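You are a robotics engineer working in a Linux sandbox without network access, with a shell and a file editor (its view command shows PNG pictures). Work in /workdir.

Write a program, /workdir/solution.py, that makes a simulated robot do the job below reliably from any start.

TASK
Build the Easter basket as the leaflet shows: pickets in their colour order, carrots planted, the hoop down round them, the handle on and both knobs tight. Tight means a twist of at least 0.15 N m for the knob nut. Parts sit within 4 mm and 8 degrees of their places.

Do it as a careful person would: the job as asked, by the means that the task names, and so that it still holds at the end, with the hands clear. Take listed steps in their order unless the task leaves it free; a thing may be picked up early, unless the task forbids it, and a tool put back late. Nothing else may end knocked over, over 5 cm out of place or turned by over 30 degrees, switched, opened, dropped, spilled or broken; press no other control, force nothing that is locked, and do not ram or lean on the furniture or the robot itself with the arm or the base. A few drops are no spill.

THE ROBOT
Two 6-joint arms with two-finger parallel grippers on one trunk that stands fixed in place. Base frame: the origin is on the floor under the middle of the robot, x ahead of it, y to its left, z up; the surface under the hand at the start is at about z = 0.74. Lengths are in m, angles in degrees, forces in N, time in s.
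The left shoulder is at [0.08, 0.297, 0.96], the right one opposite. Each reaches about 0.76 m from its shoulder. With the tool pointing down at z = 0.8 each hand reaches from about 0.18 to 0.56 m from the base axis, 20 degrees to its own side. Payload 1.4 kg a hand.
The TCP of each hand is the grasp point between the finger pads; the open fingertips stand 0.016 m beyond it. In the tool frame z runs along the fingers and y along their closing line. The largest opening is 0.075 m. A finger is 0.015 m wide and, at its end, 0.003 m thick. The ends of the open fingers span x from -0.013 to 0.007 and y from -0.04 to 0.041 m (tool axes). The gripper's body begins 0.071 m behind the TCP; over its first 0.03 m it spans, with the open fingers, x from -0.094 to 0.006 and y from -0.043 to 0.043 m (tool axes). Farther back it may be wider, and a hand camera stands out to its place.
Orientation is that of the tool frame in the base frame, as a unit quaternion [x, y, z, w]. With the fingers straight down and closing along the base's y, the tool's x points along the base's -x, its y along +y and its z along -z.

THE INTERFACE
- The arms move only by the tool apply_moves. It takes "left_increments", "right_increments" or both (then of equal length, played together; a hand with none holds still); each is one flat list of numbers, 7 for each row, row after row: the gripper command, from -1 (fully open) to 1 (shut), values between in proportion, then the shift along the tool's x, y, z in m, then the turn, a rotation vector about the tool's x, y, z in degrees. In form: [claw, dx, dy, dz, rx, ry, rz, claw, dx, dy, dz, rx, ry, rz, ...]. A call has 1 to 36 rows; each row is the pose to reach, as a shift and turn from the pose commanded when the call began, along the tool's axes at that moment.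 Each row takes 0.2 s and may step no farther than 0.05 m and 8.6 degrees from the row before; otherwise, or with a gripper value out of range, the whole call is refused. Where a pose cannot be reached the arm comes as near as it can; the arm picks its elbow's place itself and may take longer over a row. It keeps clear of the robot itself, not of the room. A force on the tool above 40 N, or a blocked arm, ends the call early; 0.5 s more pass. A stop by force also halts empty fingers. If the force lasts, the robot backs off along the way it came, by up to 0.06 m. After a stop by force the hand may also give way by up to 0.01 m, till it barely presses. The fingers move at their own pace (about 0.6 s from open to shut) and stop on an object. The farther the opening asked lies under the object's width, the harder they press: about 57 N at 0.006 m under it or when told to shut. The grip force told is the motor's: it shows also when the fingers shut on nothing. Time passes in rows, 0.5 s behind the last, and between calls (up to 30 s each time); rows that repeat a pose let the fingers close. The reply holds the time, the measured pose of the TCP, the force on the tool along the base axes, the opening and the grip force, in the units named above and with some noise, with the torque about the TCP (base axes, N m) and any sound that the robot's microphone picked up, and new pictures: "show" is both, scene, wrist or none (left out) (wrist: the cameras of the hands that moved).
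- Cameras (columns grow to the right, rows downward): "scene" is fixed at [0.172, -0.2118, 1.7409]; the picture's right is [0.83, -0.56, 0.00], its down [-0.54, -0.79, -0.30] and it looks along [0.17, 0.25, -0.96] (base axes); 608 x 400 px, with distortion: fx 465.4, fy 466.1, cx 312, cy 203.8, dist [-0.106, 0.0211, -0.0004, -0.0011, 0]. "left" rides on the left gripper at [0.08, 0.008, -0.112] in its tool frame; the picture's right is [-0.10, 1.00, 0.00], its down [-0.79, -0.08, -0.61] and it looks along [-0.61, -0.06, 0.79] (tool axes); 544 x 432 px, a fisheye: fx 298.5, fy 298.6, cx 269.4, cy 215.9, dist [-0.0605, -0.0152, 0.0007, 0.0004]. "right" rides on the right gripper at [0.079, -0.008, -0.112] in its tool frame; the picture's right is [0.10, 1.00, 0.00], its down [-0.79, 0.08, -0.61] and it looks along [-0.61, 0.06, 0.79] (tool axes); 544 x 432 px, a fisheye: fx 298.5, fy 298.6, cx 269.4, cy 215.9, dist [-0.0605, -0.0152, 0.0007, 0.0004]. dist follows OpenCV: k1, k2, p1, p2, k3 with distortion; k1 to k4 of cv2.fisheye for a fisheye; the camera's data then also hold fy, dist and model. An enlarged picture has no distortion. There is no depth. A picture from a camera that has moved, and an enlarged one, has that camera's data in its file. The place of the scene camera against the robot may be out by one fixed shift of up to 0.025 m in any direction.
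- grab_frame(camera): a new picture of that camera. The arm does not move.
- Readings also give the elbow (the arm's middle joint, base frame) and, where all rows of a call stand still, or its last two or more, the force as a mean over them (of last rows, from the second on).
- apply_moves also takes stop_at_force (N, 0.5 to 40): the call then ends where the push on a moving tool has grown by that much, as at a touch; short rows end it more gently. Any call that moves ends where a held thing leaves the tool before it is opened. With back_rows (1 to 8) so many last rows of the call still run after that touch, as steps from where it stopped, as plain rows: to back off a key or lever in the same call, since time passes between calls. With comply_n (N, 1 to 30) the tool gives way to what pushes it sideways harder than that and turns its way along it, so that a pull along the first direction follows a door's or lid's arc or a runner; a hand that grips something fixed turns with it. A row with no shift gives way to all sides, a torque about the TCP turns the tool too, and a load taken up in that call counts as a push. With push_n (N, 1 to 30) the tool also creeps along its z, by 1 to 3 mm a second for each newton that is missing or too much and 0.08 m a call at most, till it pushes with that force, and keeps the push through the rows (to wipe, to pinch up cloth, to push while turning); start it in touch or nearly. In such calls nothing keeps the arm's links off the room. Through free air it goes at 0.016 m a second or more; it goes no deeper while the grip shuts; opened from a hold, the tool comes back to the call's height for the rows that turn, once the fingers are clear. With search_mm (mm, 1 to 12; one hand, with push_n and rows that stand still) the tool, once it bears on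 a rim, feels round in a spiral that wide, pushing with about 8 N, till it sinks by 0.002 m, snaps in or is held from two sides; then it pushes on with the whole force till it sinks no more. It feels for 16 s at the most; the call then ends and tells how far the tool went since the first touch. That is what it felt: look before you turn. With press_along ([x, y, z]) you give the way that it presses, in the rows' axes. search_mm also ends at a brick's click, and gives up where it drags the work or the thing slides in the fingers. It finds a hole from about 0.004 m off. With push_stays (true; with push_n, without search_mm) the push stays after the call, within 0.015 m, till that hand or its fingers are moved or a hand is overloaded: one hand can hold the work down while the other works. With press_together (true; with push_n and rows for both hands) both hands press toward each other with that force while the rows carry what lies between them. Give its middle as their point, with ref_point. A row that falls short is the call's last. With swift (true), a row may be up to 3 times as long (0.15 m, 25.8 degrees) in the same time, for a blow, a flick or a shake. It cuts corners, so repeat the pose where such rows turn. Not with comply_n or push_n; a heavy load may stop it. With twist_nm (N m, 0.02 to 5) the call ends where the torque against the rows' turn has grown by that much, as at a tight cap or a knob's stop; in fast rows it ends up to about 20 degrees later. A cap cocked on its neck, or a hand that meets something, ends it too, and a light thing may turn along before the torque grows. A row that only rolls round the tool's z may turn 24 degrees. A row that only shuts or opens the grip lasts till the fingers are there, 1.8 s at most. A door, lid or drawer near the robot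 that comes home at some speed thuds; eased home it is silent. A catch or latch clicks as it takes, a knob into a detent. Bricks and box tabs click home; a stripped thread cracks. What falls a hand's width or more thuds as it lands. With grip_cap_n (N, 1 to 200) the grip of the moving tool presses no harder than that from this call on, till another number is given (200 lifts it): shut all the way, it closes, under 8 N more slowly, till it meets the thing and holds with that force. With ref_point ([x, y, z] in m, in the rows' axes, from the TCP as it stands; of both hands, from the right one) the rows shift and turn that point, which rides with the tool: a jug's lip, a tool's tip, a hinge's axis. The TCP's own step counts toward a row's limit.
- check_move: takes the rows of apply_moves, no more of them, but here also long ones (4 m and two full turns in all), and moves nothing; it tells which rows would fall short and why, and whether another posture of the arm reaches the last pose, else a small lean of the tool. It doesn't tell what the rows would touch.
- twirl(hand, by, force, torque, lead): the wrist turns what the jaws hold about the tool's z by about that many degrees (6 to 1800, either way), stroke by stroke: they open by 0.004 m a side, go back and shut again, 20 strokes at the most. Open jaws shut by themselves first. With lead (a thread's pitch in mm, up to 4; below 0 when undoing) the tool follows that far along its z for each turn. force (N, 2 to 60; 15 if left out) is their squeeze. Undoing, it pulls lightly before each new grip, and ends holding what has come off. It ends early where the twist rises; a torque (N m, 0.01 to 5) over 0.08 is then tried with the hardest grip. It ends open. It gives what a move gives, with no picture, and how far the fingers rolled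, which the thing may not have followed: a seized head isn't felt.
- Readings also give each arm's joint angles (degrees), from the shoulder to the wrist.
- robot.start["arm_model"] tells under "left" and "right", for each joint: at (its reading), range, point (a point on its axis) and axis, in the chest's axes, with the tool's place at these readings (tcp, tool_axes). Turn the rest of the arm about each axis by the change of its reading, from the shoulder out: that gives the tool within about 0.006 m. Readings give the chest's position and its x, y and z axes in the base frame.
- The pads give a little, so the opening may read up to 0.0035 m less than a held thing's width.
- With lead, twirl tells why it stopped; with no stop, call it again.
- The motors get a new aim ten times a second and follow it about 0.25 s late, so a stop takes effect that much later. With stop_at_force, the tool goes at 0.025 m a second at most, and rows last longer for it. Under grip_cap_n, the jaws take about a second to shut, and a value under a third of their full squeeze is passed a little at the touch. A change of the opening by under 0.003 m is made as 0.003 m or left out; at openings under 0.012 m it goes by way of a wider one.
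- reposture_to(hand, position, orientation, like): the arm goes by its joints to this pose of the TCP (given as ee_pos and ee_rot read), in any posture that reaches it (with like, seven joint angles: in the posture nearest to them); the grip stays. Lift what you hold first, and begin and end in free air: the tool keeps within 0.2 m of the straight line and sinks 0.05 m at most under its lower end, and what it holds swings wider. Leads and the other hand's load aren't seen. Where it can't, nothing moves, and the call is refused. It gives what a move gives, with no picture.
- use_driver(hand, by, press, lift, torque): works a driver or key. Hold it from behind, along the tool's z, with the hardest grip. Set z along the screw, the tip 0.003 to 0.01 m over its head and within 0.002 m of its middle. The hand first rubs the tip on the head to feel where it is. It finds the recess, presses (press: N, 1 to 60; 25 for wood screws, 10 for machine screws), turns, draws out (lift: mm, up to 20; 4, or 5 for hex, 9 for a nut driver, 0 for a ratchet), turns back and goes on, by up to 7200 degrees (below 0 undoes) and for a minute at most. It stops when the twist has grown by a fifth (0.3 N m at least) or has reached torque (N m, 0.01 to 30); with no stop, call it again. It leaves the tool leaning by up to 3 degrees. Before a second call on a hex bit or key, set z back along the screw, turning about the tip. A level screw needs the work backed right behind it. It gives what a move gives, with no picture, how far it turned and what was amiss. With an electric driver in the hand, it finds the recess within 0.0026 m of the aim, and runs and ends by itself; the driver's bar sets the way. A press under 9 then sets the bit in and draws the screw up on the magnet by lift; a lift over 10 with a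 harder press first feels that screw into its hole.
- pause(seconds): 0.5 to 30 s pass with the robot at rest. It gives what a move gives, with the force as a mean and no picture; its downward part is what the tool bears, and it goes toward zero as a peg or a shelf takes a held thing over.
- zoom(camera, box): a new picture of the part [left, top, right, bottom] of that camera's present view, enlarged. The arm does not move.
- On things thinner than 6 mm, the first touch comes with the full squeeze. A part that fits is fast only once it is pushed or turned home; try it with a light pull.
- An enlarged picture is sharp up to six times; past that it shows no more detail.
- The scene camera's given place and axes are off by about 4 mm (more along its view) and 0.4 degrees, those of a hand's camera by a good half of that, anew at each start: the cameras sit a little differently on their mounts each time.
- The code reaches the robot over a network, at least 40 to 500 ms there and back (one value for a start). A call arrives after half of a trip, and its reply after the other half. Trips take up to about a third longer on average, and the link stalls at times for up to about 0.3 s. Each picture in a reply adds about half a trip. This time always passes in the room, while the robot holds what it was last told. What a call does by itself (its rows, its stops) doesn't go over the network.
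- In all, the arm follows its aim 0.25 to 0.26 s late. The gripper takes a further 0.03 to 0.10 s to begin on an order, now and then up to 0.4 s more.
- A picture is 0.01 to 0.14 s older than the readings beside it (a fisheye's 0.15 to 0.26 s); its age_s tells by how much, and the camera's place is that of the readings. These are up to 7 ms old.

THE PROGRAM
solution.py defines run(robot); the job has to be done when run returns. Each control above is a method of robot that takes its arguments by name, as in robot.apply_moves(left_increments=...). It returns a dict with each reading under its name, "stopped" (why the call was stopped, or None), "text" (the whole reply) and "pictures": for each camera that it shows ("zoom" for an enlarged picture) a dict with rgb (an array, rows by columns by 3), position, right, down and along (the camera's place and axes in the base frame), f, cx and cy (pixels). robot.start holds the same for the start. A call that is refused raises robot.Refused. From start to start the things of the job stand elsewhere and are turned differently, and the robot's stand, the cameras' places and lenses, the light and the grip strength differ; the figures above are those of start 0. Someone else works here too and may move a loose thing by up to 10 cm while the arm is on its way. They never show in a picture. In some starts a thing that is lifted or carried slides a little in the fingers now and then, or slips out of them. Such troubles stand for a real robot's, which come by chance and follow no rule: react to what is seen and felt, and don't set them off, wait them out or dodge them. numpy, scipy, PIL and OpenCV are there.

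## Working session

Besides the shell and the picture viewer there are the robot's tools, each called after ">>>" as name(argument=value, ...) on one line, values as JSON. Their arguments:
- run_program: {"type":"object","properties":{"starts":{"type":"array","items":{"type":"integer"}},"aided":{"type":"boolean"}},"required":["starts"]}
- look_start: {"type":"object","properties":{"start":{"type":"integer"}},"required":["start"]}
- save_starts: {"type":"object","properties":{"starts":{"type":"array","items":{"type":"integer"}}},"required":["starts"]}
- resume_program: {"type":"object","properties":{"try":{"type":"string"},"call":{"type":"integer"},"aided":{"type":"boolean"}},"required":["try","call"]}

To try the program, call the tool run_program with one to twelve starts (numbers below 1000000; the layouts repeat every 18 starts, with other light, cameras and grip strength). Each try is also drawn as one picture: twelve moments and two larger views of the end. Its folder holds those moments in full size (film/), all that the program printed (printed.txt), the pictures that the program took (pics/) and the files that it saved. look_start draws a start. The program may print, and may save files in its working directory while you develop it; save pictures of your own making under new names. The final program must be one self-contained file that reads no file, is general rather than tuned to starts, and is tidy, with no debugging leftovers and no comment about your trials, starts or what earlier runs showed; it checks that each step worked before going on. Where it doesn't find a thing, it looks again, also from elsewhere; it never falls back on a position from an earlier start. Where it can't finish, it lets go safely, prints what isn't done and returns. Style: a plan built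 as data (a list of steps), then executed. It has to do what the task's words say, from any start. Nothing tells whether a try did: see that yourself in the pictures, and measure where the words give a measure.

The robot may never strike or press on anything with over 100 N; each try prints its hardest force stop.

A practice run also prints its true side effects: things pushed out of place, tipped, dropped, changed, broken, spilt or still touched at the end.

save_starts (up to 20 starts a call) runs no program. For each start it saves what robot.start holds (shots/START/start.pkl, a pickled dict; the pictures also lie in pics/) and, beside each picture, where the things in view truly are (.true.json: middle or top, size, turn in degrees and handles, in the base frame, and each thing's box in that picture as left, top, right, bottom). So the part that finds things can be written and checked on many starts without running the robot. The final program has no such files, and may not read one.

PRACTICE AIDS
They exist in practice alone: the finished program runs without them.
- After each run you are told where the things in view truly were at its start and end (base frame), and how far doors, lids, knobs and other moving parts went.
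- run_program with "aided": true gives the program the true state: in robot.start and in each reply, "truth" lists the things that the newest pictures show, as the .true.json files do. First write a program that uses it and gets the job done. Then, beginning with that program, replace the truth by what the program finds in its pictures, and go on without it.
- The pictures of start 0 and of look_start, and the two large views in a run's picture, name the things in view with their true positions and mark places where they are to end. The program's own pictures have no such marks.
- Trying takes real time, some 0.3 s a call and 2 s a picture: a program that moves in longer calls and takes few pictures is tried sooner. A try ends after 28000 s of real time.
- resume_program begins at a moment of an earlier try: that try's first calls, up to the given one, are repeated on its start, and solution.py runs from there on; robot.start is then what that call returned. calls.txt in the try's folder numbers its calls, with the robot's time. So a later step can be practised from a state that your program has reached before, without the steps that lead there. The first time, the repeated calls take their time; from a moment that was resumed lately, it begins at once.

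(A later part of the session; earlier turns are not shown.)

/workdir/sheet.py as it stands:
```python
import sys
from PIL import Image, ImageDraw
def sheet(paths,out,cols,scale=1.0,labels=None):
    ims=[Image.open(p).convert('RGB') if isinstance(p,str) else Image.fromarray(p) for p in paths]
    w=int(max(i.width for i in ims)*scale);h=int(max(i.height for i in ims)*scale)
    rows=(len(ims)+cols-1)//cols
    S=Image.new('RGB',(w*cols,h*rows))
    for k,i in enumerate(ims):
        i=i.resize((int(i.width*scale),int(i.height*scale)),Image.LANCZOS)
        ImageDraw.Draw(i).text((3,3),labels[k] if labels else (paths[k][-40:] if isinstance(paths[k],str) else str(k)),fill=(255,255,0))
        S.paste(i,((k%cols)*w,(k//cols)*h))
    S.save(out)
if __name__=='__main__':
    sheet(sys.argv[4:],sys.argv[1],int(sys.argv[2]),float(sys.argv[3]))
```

```bash
cd /workdir && ls runs/077_start2075/ov | tail -32 | tr '\n' ' '; python3 sheet.py v/a.png 2 0.8 runs/077_start2075/ov/113.jpg runs/077_start2075/ov/115.jpg runs/077_start2075/ov/171.jpg runs/077_start2075/ov/146.jpg; echo; grep -v " see " runs/077_start2083/log.txt | awk '/FITTED/{n++} n>=6' | cut -c1-170 | head -70; grep -v " see " runs/077_start2087/log.txt | grep -A12 -B14 "knob nut is not where" | cut -c1-170;  grep -v " see " runs/077_start2087/log.txt | tail -32 | head -12 | cut -c1-170
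```

```text
089.jpg 092.jpg 094.jpg 096.jpg 098.jpg 101.jpg 102.jpg 109.jpg 111.jpg 113.jpg 115.jpg 116.jpg 119.jpg 121.jpg 123.jpg 125.jpg 128.jpg 129.jpg 131.jpg 135.jpg 136.jpg 142.jpg 146.jpg 148.jpg 150.jpg 152.jpg 156.jpg 157.jpg 160.jpg 164.jpg 165.jpg 171.jpg 
FITTED ('carrot', array([0.1, 0. , 0.1, 1.1, 0. ]))
== INSPECT
[201] t356 l grip 75  F [0.7 0.  0.4] M [-0.01  0.05  0.01] w 75.1 0.0
[201] t356 l travel [0.374 0.268 1.006] err [-0.9 -0.2 -0.1 -0.1  0.2  0.1] F [0.7 0.  0.4] M [-0.01  0.05  0.01] w 75.1 0.0
[204] t360 r travel [0.364 0.094 0.992] err [-2.2  2.2  0.1 -0.2  0.2 -0.1] F [1.5 3.1 1.1] M [-0.03  0.06  0.03] w 75.1 0.0
   worst [0.9 0.3 0.8 2.8 0.4] carrots [np.float64(0.0), np.float64(2.8)] 
CHECKPOINT 206 fitted 6 real 368
== TAKE left carrot tilt 40 [0.226 0.226 0.746]
[207] t372 r travel [ 0.25 -0.45  1.  ] err [-0.2 -0.2 -0.1 -0.   0.1 -0.1] F [ 2.6 -1.1  1.2] M [-0.03  0.04 -0.03] w 75.1 0.1
[208] t373 l grip 32  F [1.8 0.7 1. ] M [ 0.    0.05 -0.04] w 31.4 0.1
[209] t376 l travel [0.223 0.267 0.863] err [-4.1 -1.6  0.2  0.4 -0.2 -0.5] F [ 1.2  1.1 -0.2] M [-0.03 -0.02  0.01] w 31.4 0.1
[211] t378 l glide z123.8 err [ 0.3 -0.6  0.2 -0.3 -0.1 -0.1] F [ 1.6  1.3 -0.1] M [-0.03  0.07 -0.04] w 31.4 0.1
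[213] t381 l glide z96.3 err [ 0.2  0.7 -0.2 -0.1 -0.2  0. ] F [-0.2  0.2  1. ] M [-0.05  0.02 -0.03] w 31.4 0.1
[215] t382 l glide z82.5 err [-0.1  0.2  0.6  0.1 -0.1 -0. ] F [-0.4  0.8  1.5] M [-0.03  0.03  0.  ] w 31.4 0.0
[217] t384 l glide z82.7 err [ 0.6 -0.5 -0.   0.1 -0.1  0.1] F [-2.2 -1.6 -0.1] M [ 0.04 -0.02  0.02] w 31.4 0.0
[218] t385 l grip 10  F [-0.5 -0.4  0.4] M [ 0.02 -0.02 -0.02] w 13.3 19.1
[219] t388 l glide z109.3 err [ 1.2  0.6  0.7 -0.2  0.  -0.1] F [ 0.4 -1.5 -0.9] M [ 0.01 -0.01  0.02] w 13.3 18.7
== LOWER left carrot base [0.457 0.138 0.747]
[222] t393 l travel [0.452 0.142 0.852] err [-0.2  2.6  1.  -0.   0.  -0.2] F [0.1 0.2 1.8] M [ 0.02  0.04 -0.04] w 13.3 18.5
== NO WITNESS
[224] t395 l glide z108.6 err [-1.   0.9 -1.2  0.1  0.1 -0.3] F [1.1 0.  1.6] M [ 0.04  0.08 -0.01] w 13.3 18.4
[226] t397 l glide z87.5 err [ 1.7 -0.3  8.2 -0.2 -0.5  0.1] F [-2.   1.   5.8] M [0.07 0.25 0.04] w 13.3 19.0
   BLOCKED 1 [-0.2  2.5  0. ] aim [-0.1  0.1  0. ]
[227] t399 l glide z108.5 err [ 0.4 -0.3 -0.2  0.   0.1 -0. ] F [ 0.7  0.4 -2.2] M [-0.01 -0.04  0.02] w 13.3 18.2
[229] t401 l glide z87.8 err [ 2.5 -0.9  7.1 -0.2 -0.7 -0.1] F [-1.9  0.4  5.5] M [ 0.11  0.21 -0.02] w 13.3 18.7
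   BLOCKED 2 [0.3 3.2 0. ] aim [ 0.  -0.2 -0. ]
[230] t402 l glide z103.8 err [ 0.3 -1.  -0.5  0.3 -0.2  0.2] F [ 0.7 -0.1 -1.9] M [ 0.   -0.04  0.02] w 13.3 18.9
[231] t404 l glide z87.8 err [ 2.8 -1.7  7.3 -0.  -1.1  0.1] F [-1.3  1.7  3.3] M [ 0.09  0.15 -0.08] w 13.3 19.5
   BLOCKED 3 [ 1.1  3.6 -0. ] aim [-0.  -0.2 -0. ]
[232] t406 l glide z108.8 err [ 1.  -0.1 -0.2 -0.3 -0.1  0.2] F [-0.9 -0.4 -1.9] M [-0.04 -0.01 -0.03] w 13.3 18.4
[234] t408 l glide z88.0 err [ 3.1 -1.6  6.8 -0.1 -0.7  0.1] F [-0.6  0.1  5.8] M [0.15 0.22 0.04] w 13.3 19.1
   BLOCKED 4 [0.3 2.9 0. ] aim [ 0.  -0.2  0. ]
[235] t409 l glide z104.0 err [ 0.6 -1.4 -0.1  0.3 -0.1  0.2] F [-1.2  0.  -2.3] M [ 0.   -0.06  0.01] w 13.3 18.5
[236] t411 l glide z88.0 err [ 3.3 -1.3  6.9 -0.  -1.   0.2] F [-1.  -0.1  4.6] M [0.1 0.2 0. ] w 13.3 18.9
   BLOCKED 5 [-0.   3.1 -0. ] aim [-0.1 -0.1  0. ]
[237] t412 l glide z104.0 err [ 1.6  0.2  0.5 -0.2 -0.6  0. ] F [ 0.3 -0.3 -1.7] M [-0.02 -0.1  -0.05] w 13.3 18.6
[238] t414 l glide z88.0 err [ 3.4 -1.4  6.9 -0.1 -1.2  0.1] F [-1.6  0.6  4.5] M [0.05 0.18 0.05] w 13.3 18.3
   BLOCKED 6 [-0.   3.2 -0. ] aim [ 0.1 -0.1  0. ]
[239] t416 l glide z109.0 err [ 0.8  0.  -0.5 -0.1 -0.2  0. ] F [-0.1 -1.1 -1.9] M [-0.04 -0.03 -0.04] w 13.3 18.9
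[241] t418 l glide z85.9 err [ 5.2 -2.7  8.9 -0.2 -1.3  0.1] F [-4.2  1.5  3.4] M [0.01 0.14 0.  ] w 13.3 18.6
   BLOCKED 7 [0.8 5.  0. ] aim [ 0.1 -0.1  0. ]
[242] t420 l glide z101.9 err [ 0.7 -1.8  0.2  0.5 -0.3  0.3] F [-1.4  0.2 -1.8] M [-0.04 -0.07  0.07] w 13.3 18.1
[243] t421 l glide z85.9 err [ 3.8 -1.8  8.7 -0.1 -1.5 -0.1] F [-1.5  0.2  4.8] M [ 0.08  0.24 -0.04] w 13.3 19.1
   BLOCKED 8 [0.4 3.2 0. ] aim [ 0.1 -0.1  0. ]
[244] t423 l glide z101.9 err [ 0.6  0.9  0.1 -0.3  0.1  0. ] F [-0.2 -1.3 -3.1] M [-0.09 -0.05  0.01] w 13.3 18.7
[245] t424 l glide z85.9 err [ 4.3 -2.7  8.   0.1 -1.5  0.1] F [-5.5  1.6  6.1] M [0.14 0.2  0.07] w 13.3 18.4
   BLOCKED 9 [ 1.1  3.5 -0. ] aim [ 0.1 -0.1  0. ]
[246] t426 l glide z106.9 err [ 1.3 -0.5 -1.2 -0.1 -0.3  0.3] F [ 0.4  0.  -1.9] M [-0.04 -0.04  0.03] w 13.3 18.3
[248] t429 l glide z87.6 err [ 2.2 -2.1  5.3  0.2 -0.9  0.2] F [-1.8  1.3  3.2] M [0.11 0.17 0.07] w 13.3 18.8
   BLOCKED 10 [ 0.3  0.1 -0. ] aim [-0.7  0.2  0. ]
[249] t430 l glide z103.6 err [ 1.1 -1.2 -0.1 -0.  -0.2  0.2] F [-0.2 -0.7 -2.1] M [-0.05 -0.05  0.01] w 13.3 19.3
[250] t432 l glide z87.6 err [ 2.4 -2.2  4.8  0.1 -0.9  0.2] F [-1.1  0.1  5.1] M [0.12 0.24 0.06] w 13.3 18.9
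   BLOCKED 11 [-0.6  0.6 -0. ] aim [-0.4 -0.6  0. ]
[251] t433 l glide z103.6 err [ 1.9 -0.9 -0.1 -0.  -0.3  0.1] F [ 0.3 -1.4 -2.6] M [-0.04 -0.02  0.03] w 13.3 18.7
[252] t435 l glide z87.6 err [ 1.4 -0.8  4.5 -0.1 -0.6 -0. ] F [-0.4  0.3  4.1] M [ 0.11  0.23 -0.02] w 13.3 18.8
   BLOCKED 12 [-1.4 -2.1  0. ] aim [-0.4 -0.6  0. ]
[253] t437 l glide z108.6 err [ 2.   0.8 -0.6 -0.3 -0.1  0.1] F [ 1.4 -0.9 -1.9] M [-0.04 -0.04 -0.02] w 13.3 18.8
[255] t439 l glide z87.2 err [ 1.8 -2.4  5.   0.2 -0.9  0.1] F [-0.3  0.2  4.6] M [ 0.13  0.17 -0.04] w 13.3 19.0
   BLOCKED 13 [ 0.5 -0.4 -0. ] aim [-0.6 -0.6  0. ]
[256] t441 l glide z103.2 err [ 1.  -1.2  1.1  0.2 -0.3  0.1] F [-0.8  0.1 -2.5] M [-0.05 -0.04  0.03] w 13.3 18.8
[257] t442 l glide z87.2 err [ 1.8 -0.3  4.8 -0.2 -1.   0.1] F [-1.8  1.3  2.5] M [0.02 0.19 0.04] w 13.3 18.6
   BLOCKED 14 [-2.3 -0.9  0. ] aim [-0.7 -0.6  0. ]
[258] t444 l glide z103.2 err [ 1.4 -0.6  1.   0.1 -0.4  0. ] F [ 0.9 -0.6 -2.4] M [ 0.02 -0.09  0.05] w 13.3 19.1
[259] t446 l glide z87.2 err [ 1.4 -0.5  4.1 -0.  -0.7  0.1] F [-1.9  1.6  4.6] M [0.08 0.26 0.06] w 13.3 19.2
[260] t448 l glide z80.2 err [ 6.2 -2.2  8.9 -0.2 -2.1  0.1] F [-3.2  0.2  0.4] M [0.04 0.08 0.  ] w 13.3 19.1
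[263] t450 l glide z80.8 err [ 4.3 -2.2  8.8  0.  -1.7  0.1] F [0.1 0.5 3.7] M [ 0.04  0.19 -0.01] w 13.3 19.5
Trying again: out of reach.
CHECKPOINT 264 fitted 6 real 457
Trying again: no room for the carrot.
CHECKPOINT 264 fitted 6 real 459
[517] t958 r glide z207.8 err [-1.   1.8  3.8  0.4 -0.4  0. ] F [-2.9 -2.5 -2.8] M [ 0.08 -0.03 -0.03] w 32.0 0.1
FITTED ('handle', array([ 0.2,  0.5,  0.2,  0.8, -0.1]))
== INSPECT
[520] t964 r grip 75  F [1.6 0.2 1.1] M [ 0.    0.   -0.01] w 74.9 0.1
[520] t964 r travel [ 0.335 -0.114  0.991] err [-1.1 -0.3 -1.9  0.2  0.1 -0.1] F [1.6 0.2 1.1] M [ 0.    0.   -0.01] w 74.9 0.1
[523] t967 l travel [0.257 0.043 1.005] err [ 0.2 -0.2  1.3 -0.  -0.2 -0.3] F [ 0.3 -0.4 -1.3] M [-0.05 -0.01  0.07] w 74.9 0.1
   worst [1.8 1.2 1.6 3.9 2.3] carrots [np.float64(0.4), np.float64(0.5), np.float64(0.3)] 
CHECKPOINT 525 fitted 13 real 886
== TAKE right knob nut tilt 5 [ 0.301 -0.122  0.74 ]
[526] t984 l travel [0.25 0.45 1.  ] err [ 1.4 -1.8  1.5 -0.2 -0.3 -0.1] F [-1.4 -0.8 -1.6] M [ 0.02 -0.01  0.01] w 74.9 0.0
[527] t985 r grip 41  F [0.6 0.2 1. ] M [-0.05 -0.01 -0.01] w 41.0 0.0
[528] t990 r travel [ 0.304 -0.124  0.794] err [-0.3 -0.8 -0.3  0.4 -0.2  0.5] F [-1.1  0.4  1.6] M [0.   0.05 0.01] w 41.0 0.2
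[531] t993 r grip 41  F [-0.2 -0.3 -0.3] M [0.04 0.   0.  ] w 41.0 0.1
[532] t995 r glide z88.4 err [ 0.3  0.1 -0.2  0.1  0.  -0. ] F [-0.7  0.4 -2.8] M [ 0.05  0.   -0.08] w 41.0 0.1
Trying again: the knob nut is not where it was.
== LOCATE knob nut [ 0.301 -0.122  0.751]
[533] t997 r glide z152.4 err [ 0.2  1.3 -0.9  0.1 -0.  -0.2] F [ 0.2 -0.5 -2.3] M [ 0.02 -0.04  0.  ] w 41.0 0.0
[534] t999 r glide z215.7 err [-1.  -0.9  0.6 -0.2 -0.  -0.1] F [-1.1  0.2 -2.7] M [ 0.06 -0.06 -0.01] w 41.0 0.1
[537] t1009 r travel [ 0.25 -0.45  1.  ] err [ 0.2  0.9 -1.2 -0.3 -0.6 -0.5] F [ 0.4 -1.   0.6] M [ 0.   -0.06  0.04] w 41.0 0.1
[539] t1012 r travel [ 0.3  -0.23  0.97] err [ 1.8 -1.4  0.3  0.2 -0.1 -0. ] F [-0.4 -0.8  1.7] M [0.01 0.02 0.  ] w 74.9 0.1
   found at [ 0.283 -0.178  0.754] lean 90  low 0.1
CHECKPOINT 540 fitted 13 real 919
== TAKE right knob nut tilt 40 [ 0.625 -0.008  0.739]
[541] t1044 r grip 41  F [-1.5  0.4  0.4] M [-0.05  0.03  0.01] w 41.0 0.1
[542] t1049 r travel [ 0.604 -0.029  0.785] err [ 1.6 -1.4  1.9  0.2 -0.   0.1] F [-3.7 -2.  -0.2] M [-0.01  0.07 -0.03] w 41.0 0.1
[544] t1050 r glide z45.1 err [ 1.  -0.1 -1.7  0.   0.1 -0. ] F [3.  1.9 0.8] M [-0.03  0.12 -0.01] w 41.0 0.1
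[546] t1052 r glide z32.1 err [ 0.6  0.3 -0.   0.3  0.3 -0.1] F [-1.7 -1.6  0.2] M [-0.03  0.    0.03] w 41.0 0.0
[701] t1331 r grip 0  F [-0.8 -0.3  0.8] M [-0.05 -0.03  0.01] w 25.7 57.2
[702] t1333 r sweep 5 err [-0.7 -0.4 -1.9 -0.5  0.4 -2.7] F [-1.9 -2.1  8.5] M [0.01 0.05 0.39] w 25.7 57.8
   stroke 18 h 0.6 base [389.6 -27.8] 88.5
A knob nut is tight: the wrist reads 0.39 N m.
[704] t1335 r grip 41  F [1.8 2.  1.1] M [-0.01  0.01  0.01] w 40.6 0.1
[705] t1337 r glide z197.3 err [-1.6  0.6 -0.5 -0.4  0.2 -0.3] F [-1.5 -0.9 -3.3] M [ 0.08 -0.06 -0.02] w 40.6 0.0
FITTED ('knob nut', array([ 0. , -0.1,  0.6,  0.2,  0. ]))
CHECKPOINT 705 fitted 14 real 1388
Trying again: no way to bring the knob nut.
CHECKPOINT 705 fitted 14 real 1390
Trying again: no way to bring the knob nut.
CHECKPOINT 705 fitted 14 real 1423
```

```bash
cd /workdir && wc -l src/*.py && cat src/k_build.py src/z_main.py
```

```text
   221 src/a_geometry.py
   202 src/b_parts.py
   411 src/c_sight.py
    55 src/d_arm.py
   234 src/e_belief.py
   260 src/f_hand.py
   226 src/g_cell.py
   188 src/h_plan.py
   235 src/i_job.py
   333 src/j_hands.py
   296 src/k_build.py
    13 src/z_main.py
  2674 total


# ---------------------------------------------------------------- the plan

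Step = collections.namedtuple("Step", "title parts seat action finish fetch prepare last_move",
                              defaults=("place", None, None, None, False))
PATIENCE, BOTHER = 12, 1.5
SUNK, INTO_HOLE = PLATE - HOLE_DEPTH, {"levels": [HOLE_DEPTH]}
OVER_POSTS = {"marks": [(-POST_X, 0, 0), (POST_X, 0, 0)], "over_post": True}
NUT_SEAT = POST_TOP + HANDLE_FOOT

PLAN = [
    Step("far row of pickets", [(f"{c} picket", (x, ROW_Y, SUNK)) for c, x in zip(COLOURS[::-1], SLOT_X)], INTO_HOLE),
    Step("outer carrots", [("carrot", (x, 0, SUNK)) for x in HOLE_X[::2]], INTO_HOLE, finish="stand_up"),
    Step("middle carrot", [("carrot", (HOLE_X[1], 0, SUNK))], INTO_HOLE, finish="stand_up"),
    Step("near row of pickets", [(f"{c} picket", (x, -ROW_Y, SUNK)) for c, x in zip(COLOURS, SLOT_X)], INTO_HOLE),
    Step("hoop", [("hoop", (0, 0, SHOULDER))],
         {"levels": [STUD_TOP - SHOULDER, POST_TOP - SHOULDER], "release": 27.0, **OVER_POSTS}, prepare="straighten_pickets"),
    Step("handle", [("handle", (0, 0, POST_TOP))], {"levels": [STUD_TOP - POST_TOP], **OVER_POSTS},
         fetch="draw_out", prepare="straighten_carrots", last_move=True),
    Step("knobs", [("knob nut", (x, 0, NUT_SEAT)) for x in (-POST_X, POST_X)],
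         {"levels": [STUD_TOP - NUT_SEAT], "release": 6.0, "over_post": True, "spin": 75}, "screw_on", "tighten"),
]


class Builder(Handler):
    """Works through the plan."""

    def __init__(self, robot, plan):
        super().__init__(robot)
        self.plan, self.fitted, self.doubted, self.tables, self.ready_for, self.troubles = plan, {}, [], {}, None, 0
        self.seats = [[Seat(self.base, at_mm(*at), kind=self.cell.kinds[kind], **step.seat) for kind, at in step.parts]
                      for step in plan]
        self.goals = sum(self.seats, [])

    def spare(self, goal):
        return [t for t in self.cell.things if t.kind is goal.kind and t not in self.fitted.values()]

    def handicaps(self, goal):
        """The better grasps for a goal, and how narrow each is there once the rest of that step is done."""
        if goal not in self.tables:
            k = next(k for k, goals in enumerate(self.seats) if goal in goals)
            others = [carry(other.at, other.kind.shape.skin) for other in sum(self.seats[:k + 1], []) if other is not goal]
            cloud, place = np.vstack([self.base.shape.skin, *others]), at_mm(z=goal.release) @ goal.at
            grasps = [g for g in goal.kind.grasps if g.cost < 1.6 and not g.rough][::2 if goal.spin else 1]
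            variants = goal.kind.variants[::3 if goal.spin else 1]
            table = np.array([[narrowness(Body.clearance, cloud, place, goal, g, v) for v in variants] for g in grasps])
            table = table if goal.kind.round else np.minimum(table, 2)
            usable = np.isfinite(table).any(0)
            self.tables[goal] = grasps, variants[usable], table[:, usable]
        return self.tables[goal]

    def awkwardness(self, poses, goals):
        """How ill the base at each of these poses would suit the worst of these goals."""
        worst = np.zeros(len(poses))
        for goal in goals:
            if goal not in self.fitted:
                grasps, variants, table = self.handicaps(goal)
                now = [Seat(None, t.pose()) for t in self.spare(goal)]
                then = [Seat(None, at @ goal.at, goal.levels, goal.release, spin=2 * goal.spin) for at in poses]
                costs = []
                for hand in self.hands:
                    taking = reach_costs(hand, now, grasps, goal.kind.variants).min((0, 2))
                    taking = np.minimum(taking, 5 if self.spare(goal)[0] in self.loose else 9) - [g.cost for g in grasps]
                    costs.append((taking + (reach_costs(hand, then, grasps, variants) + table).min(2)).min(1))
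                worst = np.maximum(worst, np.min(costs, 0))
        return worst

    def rehearse(self, at, steps):
        """By how much the rest of these steps would be harder than easy, were the base at that pose."""
        trial = copy.deepcopy(self, {id(x): x for x in (self.cell.robot, self.tables, *self.cell.kinds.values())})
        trial.base.put(None, at, SEATED)
        excess = 0.0
        for k in steps:
            while trial.todo(k):
                cost, goal, thing = trial.next_part(trial.todo(k))
                trial.settle(thing, goal)
                trial.fitted[goal], excess = thing, excess + np.clip(cost - 3, 0, 30)
        return excess

    def station(self, k):
        """The pose in which the base suits step k best, with an eye to the later steps and to the bother of moving it."""
        base, steps = self.base, range(k, len(self.plan) if self.plan[k].last_move else k + 1)

        def rough_costs(poses):
            costs = np.minimum(self.awkwardness(poses, sum(self.seats[k:steps.stop], [])), 20)
            order = np.argsort(costs)[:250]
            later = [np.minimum(self.awkwardness(poses[order], goals), 7) for goals in self.seats[steps.stop:]]
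            return order, costs[order] + 0.6 * sum(later)

        stays = base.pose() @ base.kind.variants[:1 if self.cell.riders(base) else 2]
        options = [(cost + self.rehearse(stays[i], steps), stays[i]) for i, cost in zip(*rough_costs(stays)) if not base.parent]
        poses, room = resting_places(table_room(self.cell, base), base.kind, np.eye(4), 3, range(0, 360, 15))
        poses, room, tried = poses[room > 8 * MM], room[room > 8 * MM], []
        order, costs = rough_costs(poses) if len(poses) else ([], 0)
        for cost, i in sorted(zip(costs + 4 * np.exp(-room[order] / (12 * MM)) + BOTHER, order)):
            best = min((option[0] for option in options), default=np.inf)
            untried = all(abs(gap(at, poses[i]) * (1, 1, 0, 0, 0, 0.1)).max() > 0.02 for at in tried)
            if cost < best and len(tried) < 10 and untried:
                cost += plan_moves(self.cell, base, Seat(None, poses[i]))[0]
                if cost < best:
                    tried.append(poses[i])
                    options.append((cost + self.rehearse(poses[i], steps), poses[i]))
        if not options:
            raise Trouble("no room for the base")
        return min(options, key=lambda option: option[0])[1]

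    def set_up(self, k):
        """Put the base where it suits step k."""
        seat = Seat(None, self.station(k))
        if np.abs(seat.miss(self.base)).max() > 0.1:
            self.bring(self.base, seat, self.place)
            if self.fitted:
                self.inspect()
        if self.base.pose()[:3, 0] @ seat.at[:3, 0] < 0:
            self.base.turn_round()
        self.ready_for = k

    def todo(self, k):
        return [goal for goal in self.seats[k] if goal not in self.fitted]

    def next_part(self, goals):
        """The cost, the goal and the part: what is begun first, else the farthest goal, so that no neighbour hides it."""
        pairs = [(goal, thing) for goal in goals for thing in self.spare(goal)]
        pairs = ([(goal, thing) for goal, thing in pairs if thing.parent in self.hands and not self.occupant(goal)]
                 or [(goal, thing) for goal, thing in pairs if thing.seat is goal]
                 or [(goal, thing) for goal, thing in pairs if thing.seat in self.goals] or pairs)
        last = max((goal for goal, _ in pairs), key=lambda g: np.linalg.norm(g.pose()[:3, 3] - SHOULDER_AT["left"]))
        parts = [(self.moves_for(thing, goal)[0], goal, thing) for goal, thing in pairs if goal is last]
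        return min(parts, key=lambda part: part[0])

    def pinned(self, goal):
        """Whether the part in this goal is shut in by a knob nut or the handle; for a carrot's sake the handle may come off."""
        above = [other for other in self.goals if other.at[2, 3] > max(goal.at[2, 3], SHOULDER * MM) and self.occupant(other)]
        return any(other.spin or goal.kind.name != "carrot" or self.troubles > 2 for other in above)

    def settled(self, goal):
        """Whether a doubt of the part in this goal is to be let pass: it is shut in, or was found there time and again."""
        return self.pinned(goal) or self.fitted[goal].false_alarms > (5 if goal.kind.name == "carrot" else 2)

    def take_stock(self):
        """After trouble: notice what has left the fingers, and find whatever has got away."""
        for hand in self.hands:
            thing = hand.held()
            if thing and not hand.holds(hand.grasp):
                thing.found, thing.fallen = False, True
                thing.put(None, thing.pose(), np.zeros((6, 6)))
                self.let_go(hand, hand.grasp)
            elif thing and not thing.found:
                self.feel_for(hand, thing)
        for goal, thing in self.fitted.items():
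            if self.settled(goal) and not (thing.found and goal.has(thing)):
                self.settle(thing, goal)
                thing.found, thing.false_alarms = True, thing.false_alarms + 1
        for thing in self.loose + self.pickets + self.carrots:
            if not thing.found:
                self.locate(thing)
        planted = all(carrot.seat in self.goals and carrot.seat.has(carrot) for carrot in self.carrots)
        self.fitted = {goal: thing for goal, thing in self.fitted.items()
                       if goal.has(thing) and (planted or thing.name != "handle")}

    def clear_away(self, goals=()):
        """Put aside the parts that are in a hand or astray in the basket, unless these goals can use them."""
        held = [hand.held() for hand in self.hands if hand.held() not in (None, self.base)]
        strays = [t for t in self.cell.things if t.seat in self.goals and t not in self.fitted.values()
                  and (t.kind is not t.seat.kind or t.seat.over_post and not t.seat.spin)]
        for thing in held + strays:
            if not any(goal.kind is thing.kind and self.occupant(goal) in (None, thing) for goal in goals):
                self.bring(thing, self.spare_place(thing), self.place)

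    def can_take(self, thing):
        return bool(plan_moves(self.cell, thing, Seat(None, thing.pose(), [thing.depth()]))[1])

    def dig_out(self, thing):
        """Put aside a thing that has fallen onto others, or else the nearest part that may be keeping the fingers from it."""
        def distance(part):
            return cKDTree(carry(thing.pose(), thing.shape.skin)).query(carry(part.pose(), part.shape.skin))[0].min()

        fast = [t for t in self.cell.things if t.seat and (t.seat.spin or self.pinned(t.seat))] + [self.base] * thing.askew
        parts = [t for t in self.cell.things if t.kind.grasps and t not in fast]
        held = [hand.held() for hand in self.hands if hand.held()]
        for part in held + sorted((t for t in parts if distance(t) < 0.04), key=distance):
            if part in held or self.can_take(part):
                return self.bring(part, self.spare_place(part), self.place)
        raise Trouble(f"the {thing.name} lies where it cannot be taken")

    def draw_out(self, handle):
        """Close to the robot's trunk there is no room for the open fingers."""
        for _ in range(4):
            cramped = not handle.parent and lean_of(handle.pose()) < 10 and handle.middle()[0] < 0.26
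            if not (cramped and plan_moves(self.cell, handle, Seat(None, handle.pose()))[0] > 4 and self.swing_out(handle)):
                break

    def straighten_pickets(self):
        """A picket that leans outward in its slot would catch the hoop."""
        for picket in self.pickets:
            picket.loosen(SWAY)
        self.inspect()
        for picket in self.pickets * 2:
            if self.overhang(picket) > 2.5:
                self.clear_away()
                self.straighten(picket)

    def straighten_carrots(self):
        """Under the handle they will be out of reach."""
        for _ in range(2):
            if not any(hand.held() for hand in self.hands) and sum(self.stand_up(c, c.seat) for c in self.carrots):
                self.inspect()

    def advance(self, k):
        """Fit one more part of step k."""
        step = self.plan[k]
        self.clear_away(self.todo(k))
        if step.fetch:
            getattr(self, step.fetch)(self.spare(self.todo(k)[0])[0])
        mending = all(map(self.occupant, self.todo(k))) and self.troubles < 3 and not self.base.parent
        if self.ready_for != k and not mending and not any(hand.held() not in (None, self.base) for hand in self.hands):
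            self.set_up(k)
        if step.prepare:
            getattr(self, step.prepare)()
        cost, goal, thing = self.next_part(self.todo(k))
        if cost == np.inf and thing.parent in self.hands:
            self.bring(thing, self.spare_place(thing), self.place)
            raise Trouble(f"the {thing.name} cannot be brought with the base as it stands")
        if not (goal.has(thing) or step.finish and thing.seat is goal):
            if cost == np.inf and thing.fallen and not self.can_take(thing):
                return self.dig_out(thing)
            if cost == np.inf and thing.seat is goal:
                raise Lost(thing)
            self.bring(thing, goal, getattr(self, step.action))
        if step.finish:
            getattr(self, step.finish)(thing, goal)
        if not goal.has(thing):
            raise Trouble(f"the {thing.name} does not sit right")
        self.fitted[goal] = thing

    def inspect(self):
        """Look the basket over from both sides, and doubt each part that no view confirms."""
        verdicts = {thing: [] for thing in reversed(self.fitted.values())}
        for carrot in set(self.carrots) & set(verdicts):
            carrot.loosen(carrot.unrest() * np.repeat((0, 1), 3))
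        for other in sorted(self.hands, key=lambda hand: -np.linalg.norm(hand.pose()[:3, 3] - self.base.middle())):
            hand = self.call_witness(other, carry(self.base.pose(), [(0, 0, 0.19)]))
            if hand:
                self.look(hand, self.base)
                view = self.cell.view(hand.name, self.base.corners())
                for thing, seen in verdicts.items():
                    seen.append(self.cell.measure(view, thing))
        self.doubted = [goal for goal, thing in self.fitted.items()
                        if False in verdicts[thing] and True not in verdicts[thing] or not goal.has(thing)]
        for goal in self.doubted:
            if not self.settled(goal):
                raise Lost(self.fitted[goal])

    def undone(self):
        return [k for k in range(len(self.plan)) if self.todo(k)]

    def work(self):
        """Do the steps in their order, each checked before the next, trying again after trouble."""
        checked, record = 0, 0
        while self.troubles < PATIENCE and checked < len(self.plan):
            try:
                if not self.cell.backdrop.found:
                    self.survey()
                self.take_stock()
                k = min(self.undone(), default=len(self.plan))
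                unchecked, checked = checked < k, min(checked, k)
                askew = [thing for thing in self.cell.things if thing.askew]
                if askew:
                    self.dig_out(max(askew, key=lambda thing: thing.middle()[2]))
                elif unchecked:
                    self.inspect()
                    checked = k
                else:
                    self.advance(k)
                if len(self.fitted) > record:
                    self.troubles, record = 0, len(self.fitted)
            except Trouble as trouble:
                self.troubles, self.ready_for = self.troubles + 1, None
                print(f"Trying again: {trouble}.")

    def stand_back(self):
        """Put down what is held, and take the hands away."""
        for hand in self.hands:
            thing = hand.held()
            with contextlib.suppress(Trouble):
                if thing:
                    self.bring(thing, self.spare_place(thing), self.place)
            with contextlib.suppress(Trouble):
                if hand.held():
                    hand.glide(shift(z=TABLE - thing.corners()[:, 2].min()) @ hand.pose(), stop_at_force=8)
            with contextlib.suppress(Trouble):
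                if hand.held():
                    thing.put(None, thing.pose(), SEATED)
                    self.let_go(hand, hand.grasp)
                hand.park()


def run(robot):
    builder = Builder(robot, PLAN)
    try:
        builder.work()
    except Exception as error:
        print(f"Stopped by {error!r}.")
    builder.stand_back()
    undone = [PLAN[k].title for k in builder.undone()]
    print(f"Not done: {', '.join(undone)}." if undone else "The basket is built.")
    if builder.doubted:
        print(f"The last look did not confirm: {', '.join(goal.kind.name for goal in builder.doubted)}.")
```

```bash
cd /workdir && cat src/j_hands.py
```

```text
LIGHT_PRESS, FIRM_PRESS = 10.0, 22.0
SWAY = doubt(0, (3, 0, 0))
TIGHT_TWIST, JOINT_DRAG, TWIST_PER_DEGREE = 0.15, 0.1, 0.01
TIGHT_READING = 1.35 * TIGHT_TWIST + JOINT_DRAG


class Handler(Finder):
    """Takes things and puts them into their seats."""

    def approach(self, hand, thing, grasp, variant, by_seat=False):
        """Bring the open fingers round a thing, looking on the way; they are turned as it is, or else as its seat is."""
        def tool(back):
            return (thing.leaning(grasp.at[2, 3]) if by_seat else thing.pose()) @ variant @ grasp.at @ at_mm(z=-back)

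        self.partner(hand).park()
        hand.travel(tool(grasp.approach), grasp.open)
        self.look(hand, thing.parent, thing)
        if np.linalg.norm(gap(tool(0), hand.pose())[:2]) > 3 * MM:
            hand.glide(tool(grasp.approach), free=True)
            self.look(hand, thing.parent, thing)
        hand.glide(tool(18), 4 * MM, free=True)
        self.look_closely(hand, thing.parent, thing)
        if thing.askew and hand.room(hand.body(), tool(0), self.cell.hindrances(thing), floor=TABLE - 3 * MM) < 0:
            raise Trouble(f"the {thing.name} lies otherwise than it seemed")
        hand.glide(tool(0), 4 * MM)

    def look_closely(self, hand, host, thing):
        self.look(hand, host, thing, marks=thing.corners() if thing.shape.size < SMALL else None)

    def pinch(self, hand, thing, grasp, variant):
        """Shut the fingers on a thing."""
        self.look_closely(hand, thing.parent, thing)
        tool = thing.pose() @ variant @ grasp.at
        if np.linalg.norm(gap(tool, hand.pose())[:3] * (1, 1, 0.6)) > 1.2 * MM:
            hand.glide(tool, 2 * MM)
        hand.grip(grasp.shut)
        if not hand.holds(grasp):
            raise Trouble(f"the fingers missed the {thing.name}")

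    def take(self, hand, thing, grasp, variant):
        try:
            self.approach(hand, thing, grasp, variant)
            self.pinch(hand, thing, grasp, variant)
        except Trouble:
            grasp.cost += 0.7 * thing.found
            self.withdraw(hand, grasp)
            raise
        self.hold(hand, thing, grasp, variant)

    def hold(self, hand, thing, grasp, variant):
        """The fingers have closed and centred the thing between them; lift it clear."""
        depth, host, seat = thing.depth(), thing.parent, thing.seat
        off = gap(variant @ grasp.at, inverse(thing.pose()) @ hand.pose()) * (1, 0, 1, 0, 1, 0) * (not grasp.rough)
        at = inverse(nudged(grasp.at if thing.kind.round else variant @ grasp.at, off))
        thing.put(hand, at, doubt_at(at, (1, 0.2, 1 + grasp.rough), grasp.wobble))
        hand.grasp, hand.failures, thing.fallen = grasp, 0, False
        if seat:
            self.jostle(host)
            if seat.miss(thing).lean > 1.2 and not thing.kind.round:
                hand.glide(seat.righted(thing) @ inverse(thing.at), 2 * MM)
        start = hand.pose()
        clear, extra = at_mm(z=depth + 14) @ start, 0.0
        if slack_of(hand.reading_for(clear)) < -1:
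            clear = hand.raised(start, (depth + 14) * MM)
        for _ in range(3):
            hand.glide(shift(z=extra) @ clear, 3 * MM)
            missing = clear[2, 3] - hand.pose()[2, 3]
            if missing < 7 * MM:
                break
            extra += missing
        if seat and self.cell.seems_lifted(self.wide_view(hand), seat, clear[2, 3] - start[2, 3]):
            hand.glide(start, 3 * MM)
            self.settle(thing, seat)
            self.jostle(host, 5)
            self.let_go(hand, grasp)
            raise Trouble(f"the {thing.name} sticks in the {host.name}")
        self.look_closely(hand, host, thing)

    def feel_for(self, hand, thing):
        """A thing is still in the fingers, but not as it was: measure it there anew."""
        self.rise(hand)
        view, before = self.wide_view(hand), thing.at
        for wider in (4, 16):
            thing.put(hand, before, thing.unrest() * wider + doubt(1, 2))
            if self.cell.measure(view, thing):
                break
        else:
            thing.put(hand, before, thing.unrest())
        thing.found = True

    @staticmethod
    def jostle(thing, millimetres=0.7):
        """A touch may have shifted what the thing stands on."""
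        while thing.parent:
            thing = thing.parent
        thing.loosen(doubt_at(pose(thing.at[:3, :3]), (millimetres, millimetres, 0), (0, 0, 0.6 * millimetres)))

    def let_go(self, hand, grasp):
        """Open, first just enough for a soft thing to come to rest, and draw the fingers back the way they came."""
        hand.ease()
        if hand.opening < grasp.slack:
            hand.grip(grasp.slack)
        hand.grip(grasp.open)
        hand.glide(hand.raised(hand.pose() @ at_mm(z=-grasp.approach), 0), 5 * MM)

    def withdraw(self, hand, grasp):
        """Let go, if the fingers are round anything at all."""
        if hand.room(hand.body(), hand.pose(), self.cell.cloud(hand)) < 12 * MM or hand.opening < grasp.open:
            self.let_go(hand, grasp)

    def lower(self, hand, thing, seat, variant):
        """Bring a held thing over its seat and down past every edge on the way."""
        def tool(height, aim=(0, 0, 0)):
            return at_mm(z=height) @ seat.pose() @ at_mm(*aim[:2]) @ about("z", aim[2]) @ variant @ inverse(thing.at)

        def marks(level):
            around = block((-25, 25), (-25, 25), (-12 - 70 * seat.over_post, 25))
            return carry(at_mm(z=level) @ seat.pose(), (seat.marks[:, None] + around).reshape(-1, 3) * MM)

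        def watch(level):
            for onlooker in filter(None, (witness, hand)):
                self.look(onlooker, seat.host, thing, marks=marks(level))

        self.partner(hand).park()
        hand.travel(tool(seat.hover))
        self.look(hand, seat.host, thing)
        witness = seat.host and self.call_witness(hand, carry(at_mm(z=seat.levels[-1]) @ seat.pose(), seat.marks * MM),
                                                  tool(seat.release - 6))
        for level in seat.levels:
            blocked, drift = [], np.zeros(3)
            while len(blocked) < 21:
                aim, anew = seat.next_aim(blocked), len(blocked) % 3 == 0 or len(blocked) == 1
                hand.glide(tool(level + (13 if anew else 8), aim - drift), 3 * MM)
                if anew:
                    watch(level)
                hand.glide(tool(level - 8, aim - drift), 4 * MM)
                self.jostle(seat.host)
                if seat.spin:
                    watch(level)
                miss = seat.miss(thing)
                if miss.height < max(level - 3.5, seat.release + 1.5):
                    break
                blocked.append(np.array([miss.x, miss.y, miss.turn]))
                drift += np.clip(blocked[-1] - aim, -1, 1) * (0.4, 0.4, 0.4 * (len(seat.marks) > 1))
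                thing.loosen(thing.unrest() / 100)
            else:
                hand.glide(tool(seat.hover), 3 * MM)
                raise Trouble(f"the {thing.name} does not go down")
        for push in (3, 4, 6):
            if not seat.spin:
                hand.glide(tool(seat.release - push * (seat.release == 0)), 2 * MM)
            if seat.miss(thing).height < seat.release + max(seat.leeway, push):
                return
            thing.loosen(thing.unrest() / 10)
            watch(seat.release)
        hand.glide(tool(seat.hover), 3 * MM)
        raise Trouble(f"the {thing.name} stops short of its seat")

    def place(self, hand, thing, seat, variant):
        self.lower(hand, thing, seat, variant)
        if seat.host:
            self.settle(thing, seat, variant)
        else:
            miss = seat.at @ variant @ inverse(thing.pose())
            at = spun(seat.at @ variant, seat.at[:3, 3], yaw_of(miss))
            at[:2, 3] = thing.pose()[:2, 3]
            thing.put(None, at, doubt_at(pose(at[:3, :3]), (5, 5, 0.2), (0.05, 0.05, 3)))
        self.let_go(hand, hand.grasp)
        self.look(hand, seat.host, thing)
        if seat.host and not seat.has(thing):
            raise Lost(thing)

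    def screw_on(self, hand, nut, seat, variant):
        """Set a nut on its stud and give it a first turn."""
        self.lower(hand, nut, seat, variant)
        self.settle(nut, seat, at_mm(z=seat.release))
        try:
            self.partner(hand).park()
            self.stroke(hand, nut, seat.spin)
        finally:
            self.let_go(hand, hand.grasp)

    def stroke(self, hand, nut, degrees, press=FIRM_PRESS):
        """Turn a gripped nut, pressing down so that the basket stays put. Returns the turn made and the twist felt."""
        start, done, twist = hand.pose(), 0.0, 0.0
        axis = carry(start, carry(inverse(start), nut.middle()) * (1, 0, 1))
        while done < degrees and twist < TIGHT_READING:
            free = (nut.seat.miss(nut).height - 1.5) / PITCH * 360
            step = min(degrees - done, max(free, np.clip((TIGHT_READING - twist) / TWIST_PER_DEGREE, 4, 20)))
            angles = np.r_[np.linspace(done, done + step, int(step / 7) + 2)[1:], [done + step] * 2]
            hand.sweep([spun(start, axis, a) for a in angles], press=LIGHT_PRESS if free >= step else press)
            done, twist = done + step, hand.moment[2]
            nut.at = nut.at @ at_mm(z=-step / 360 * PITCH)
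        nut.loosen(doubt((0, 0, 0.15), 0))
        self.jostle(nut, 2.5)
        return done, twist

    def way_to_turn(self, nut):
        """The hand, grasp, variant and stroke for a nut; from steeply above if it can be, since a slanting wrist presses less."""
        for grasps in ([grasp for grasp in nut.kind.grasps if grasp.cost <= 1], nut.kind.grasps):
            ways = [(*plan_touch(self.cell, nut, grasps, spin), spin) for spin in (165, 135, 105, 75, 45)]
            cost, *way = min(ways, key=lambda way: way[0] + 700 / way[-1])
            if cost < np.inf:
                return way
        raise Trouble("no way to turn the knob nut")

    def tighten(self, nut, seat):
        """Screw a nut down stroke by stroke, till it resists with the twist that is asked for.

        A finger that meets the handle feels the same, so the nut must resist once more at the start of a new grip.
        """
        (hand, grasp, variant, spin), twist = self.way_to_turn(nut), 0.0
        try:
            self.approach(hand, nut, grasp, variant)
            for _ in range(int(11 * 360 / spin)):
                self.pinch(hand, nut, grasp, variant)
                proving = twist >= TIGHT_READING
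                done, twist = self.stroke(hand, nut, 18, LIGHT_PRESS) if proving else self.stroke(hand, nut, spin)
                if proving and twist >= TIGHT_TWIST + JOINT_DRAG:
                    print(f"A knob nut is tight: the wrist reads {twist:.2f} N m.")
                    return
                hand.ease()
                hand.grip(grasp.open)
                self.look_closely(hand, seat.host, nut)
                way_back = np.r_[np.arange(done - 15, 0, -15), 0, 0]
                hand.sweep([nut.pose() @ about("z", -a) @ variant @ grasp.at for a in way_back], swift=True)
            raise Trouble("the knob nut does not get tight")
        finally:
            self.withdraw(hand, grasp)

    def overhang(self, picket):
        """How far (mm) the tip of a planted picket may lie outward of upright."""
        place, spread = self.cell.belief.expect(self.base, picket)
        tip = at_mm(z=PICKET_LENGTH)
        sideways = seen_from(tip)[1]
        return (abs((place @ tip)[1, 3]) + 2 * np.sqrt(sideways @ spread @ sideways)) / MM - ROW_Y

    def straighten(self, thing):
        """Set a planted thing upright: a carrot by a light pinch, a picket by a push with the outer one of the open fingers."""
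        seat, soft = thing.seat, thing in self.carrots
        grasps = CARROT_TOP_GRASPS if soft else [g for g in thing.kind.grasps if not g.rough]
        _, hand, grasp, variant = plan_touch(self.cell, thing, grasps)
        if hand:
            inward = at_mm(y=-np.sign(seat.at[1, 3]) * ((grasp.open - grasp.width) / 2 + 0.5))
            try:
                self.approach(hand, thing, grasp, variant, by_seat=True)
                for _ in range(1 + 2 * soft):
                    with contextlib.suppress(Stopped):
                        if soft:
                            hand.grip(grasp.shut)
                        hand.glide(seat.pose() @ inward @ variant @ grasp.at, 1.5 * MM)
                        break
            finally:
                self.withdraw(hand, grasp)
            self.settle(thing, seat)
            thing.loosen(SWAY)
            self.look_closely(hand, seat.host, thing)

    def stand_up(self, carrot, seat):
        """Straighten a carrot that has tipped in its hole; returns whether it had."""
        tipped = seat.miss(carrot).lean > 3.5 or not seat.has(carrot)
        if tipped:
            self.straighten(carrot)
        return tipped

    def swing_out(self, handle):
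        """Hook the foot of the handle that is nearer to the robot, and swing it outward. Returns whether there was room."""
        now, room = handle.pose(), table_room(self.cell, handle)
        end, side = np.where(now[0, :2] > 0, -1, 1)
        for angle in (24, 18, 12):
            goal = Seat(None, spun(now, carry(now, (-end * POST_X * MM, 0, 0)), end * side * angle), lift=0)
            leading = carry(goal.at, np.linspace((0, -side * 9, 0), (end * 92, -side * 9, 0), 8) * MM)
            clear = room[cell_of(leading)].min() > 6 * MM
            moves = clear and plan_moves(self.cell, handle, goal, hooks=handle_hooks(end, side))[1]
            if moves:
                _, hand, hook, variant = moves[0]
                try:
                    self.approach(hand, handle, hook, variant)
                    hand.glide(goal.at @ hook.at @ at_mm(z=3), 4 * MM)
                    handle.put(None, goal.at, 2 * handle.unrest())
                finally:
                    self.withdraw(hand, hook)
                self.look(hand, handle)
                return True
        return False

    def stops(self, thing, goal, margin=18 * MM, count=60):
        """Where the thing might be put down on its way, to be taken anew."""
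        seats = [seat for seat in self.free_seats(thing) if seat is not goal and seat is not thing.seat]
        room, rng = table_room(self.cell, thing), np.random.default_rng(0)
        for rest in thing.kind.rests[thing in self.pickets + self.carrots:]:
            poses, left = resting_places(room, thing.kind, rest, 5, range(0, 360, 30))
            seats += [Seat(None, at) for at in rng.permutation(poses[left > margin])[:count]]
        return seats

    def spare_place(self, thing):
        """Where a thing can be put aside: in its rack, or else nearby on the table, and clear of what has fallen."""
        def drawback(seat):
            fallen = [t for t in self.cell.things if t.fallen and t is not thing]
            apart = [np.linalg.norm((seat.pose()[:3, 3] - t.middle())[:2]) for t in [thing] + fallen]
            return apart[0] - bool(seat.host) + 2 * (seat in self.goals) + 40 * max(0.1 - min(apart[1:], default=1), 0)

        for margin, count in ((18 * MM, 60), (6 * MM, 300)):
            for seat in sorted(self.stops(thing, None, margin, count), key=drawback):
                if plan_moves(self.cell, thing, seat)[1]:
                    return seat
        raise Trouble(f"no room for the {thing.name}")

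    def moves_for(self, thing, goal):
        cost, moves = plan_moves(self.cell, thing, goal)
        if cost < 12 + 2 * (thing.parent in self.hands) or moves and thing is self.base:
            return cost, moves
        return plan_moves(self.cell, thing, goal, self.stops(thing, goal))

    def bring(self, thing, goal, finish):
        """Take the thing and carry it to its goal, by way of stops if need be; `finish` puts it there."""
        for _ in range(8):
            moves = self.moves_for(thing, goal)[1]
            if not moves:
                raise Trouble(f"no way to bring the {thing.name}")
            seat, hand, grasp, variant = moves[thing.parent in self.hands]
            if thing.parent is not hand:
                self.take(hand, thing, grasp, variant)
            elif seat is goal:
                hand.failures += 1
                return finish(hand, thing, seat, variant)
            else:
                seat.failures += 1
                self.place(hand, thing, seat, variant)
                seat.failures -= 1
        raise Trouble(f"the {thing.name} does not get to its place")
```

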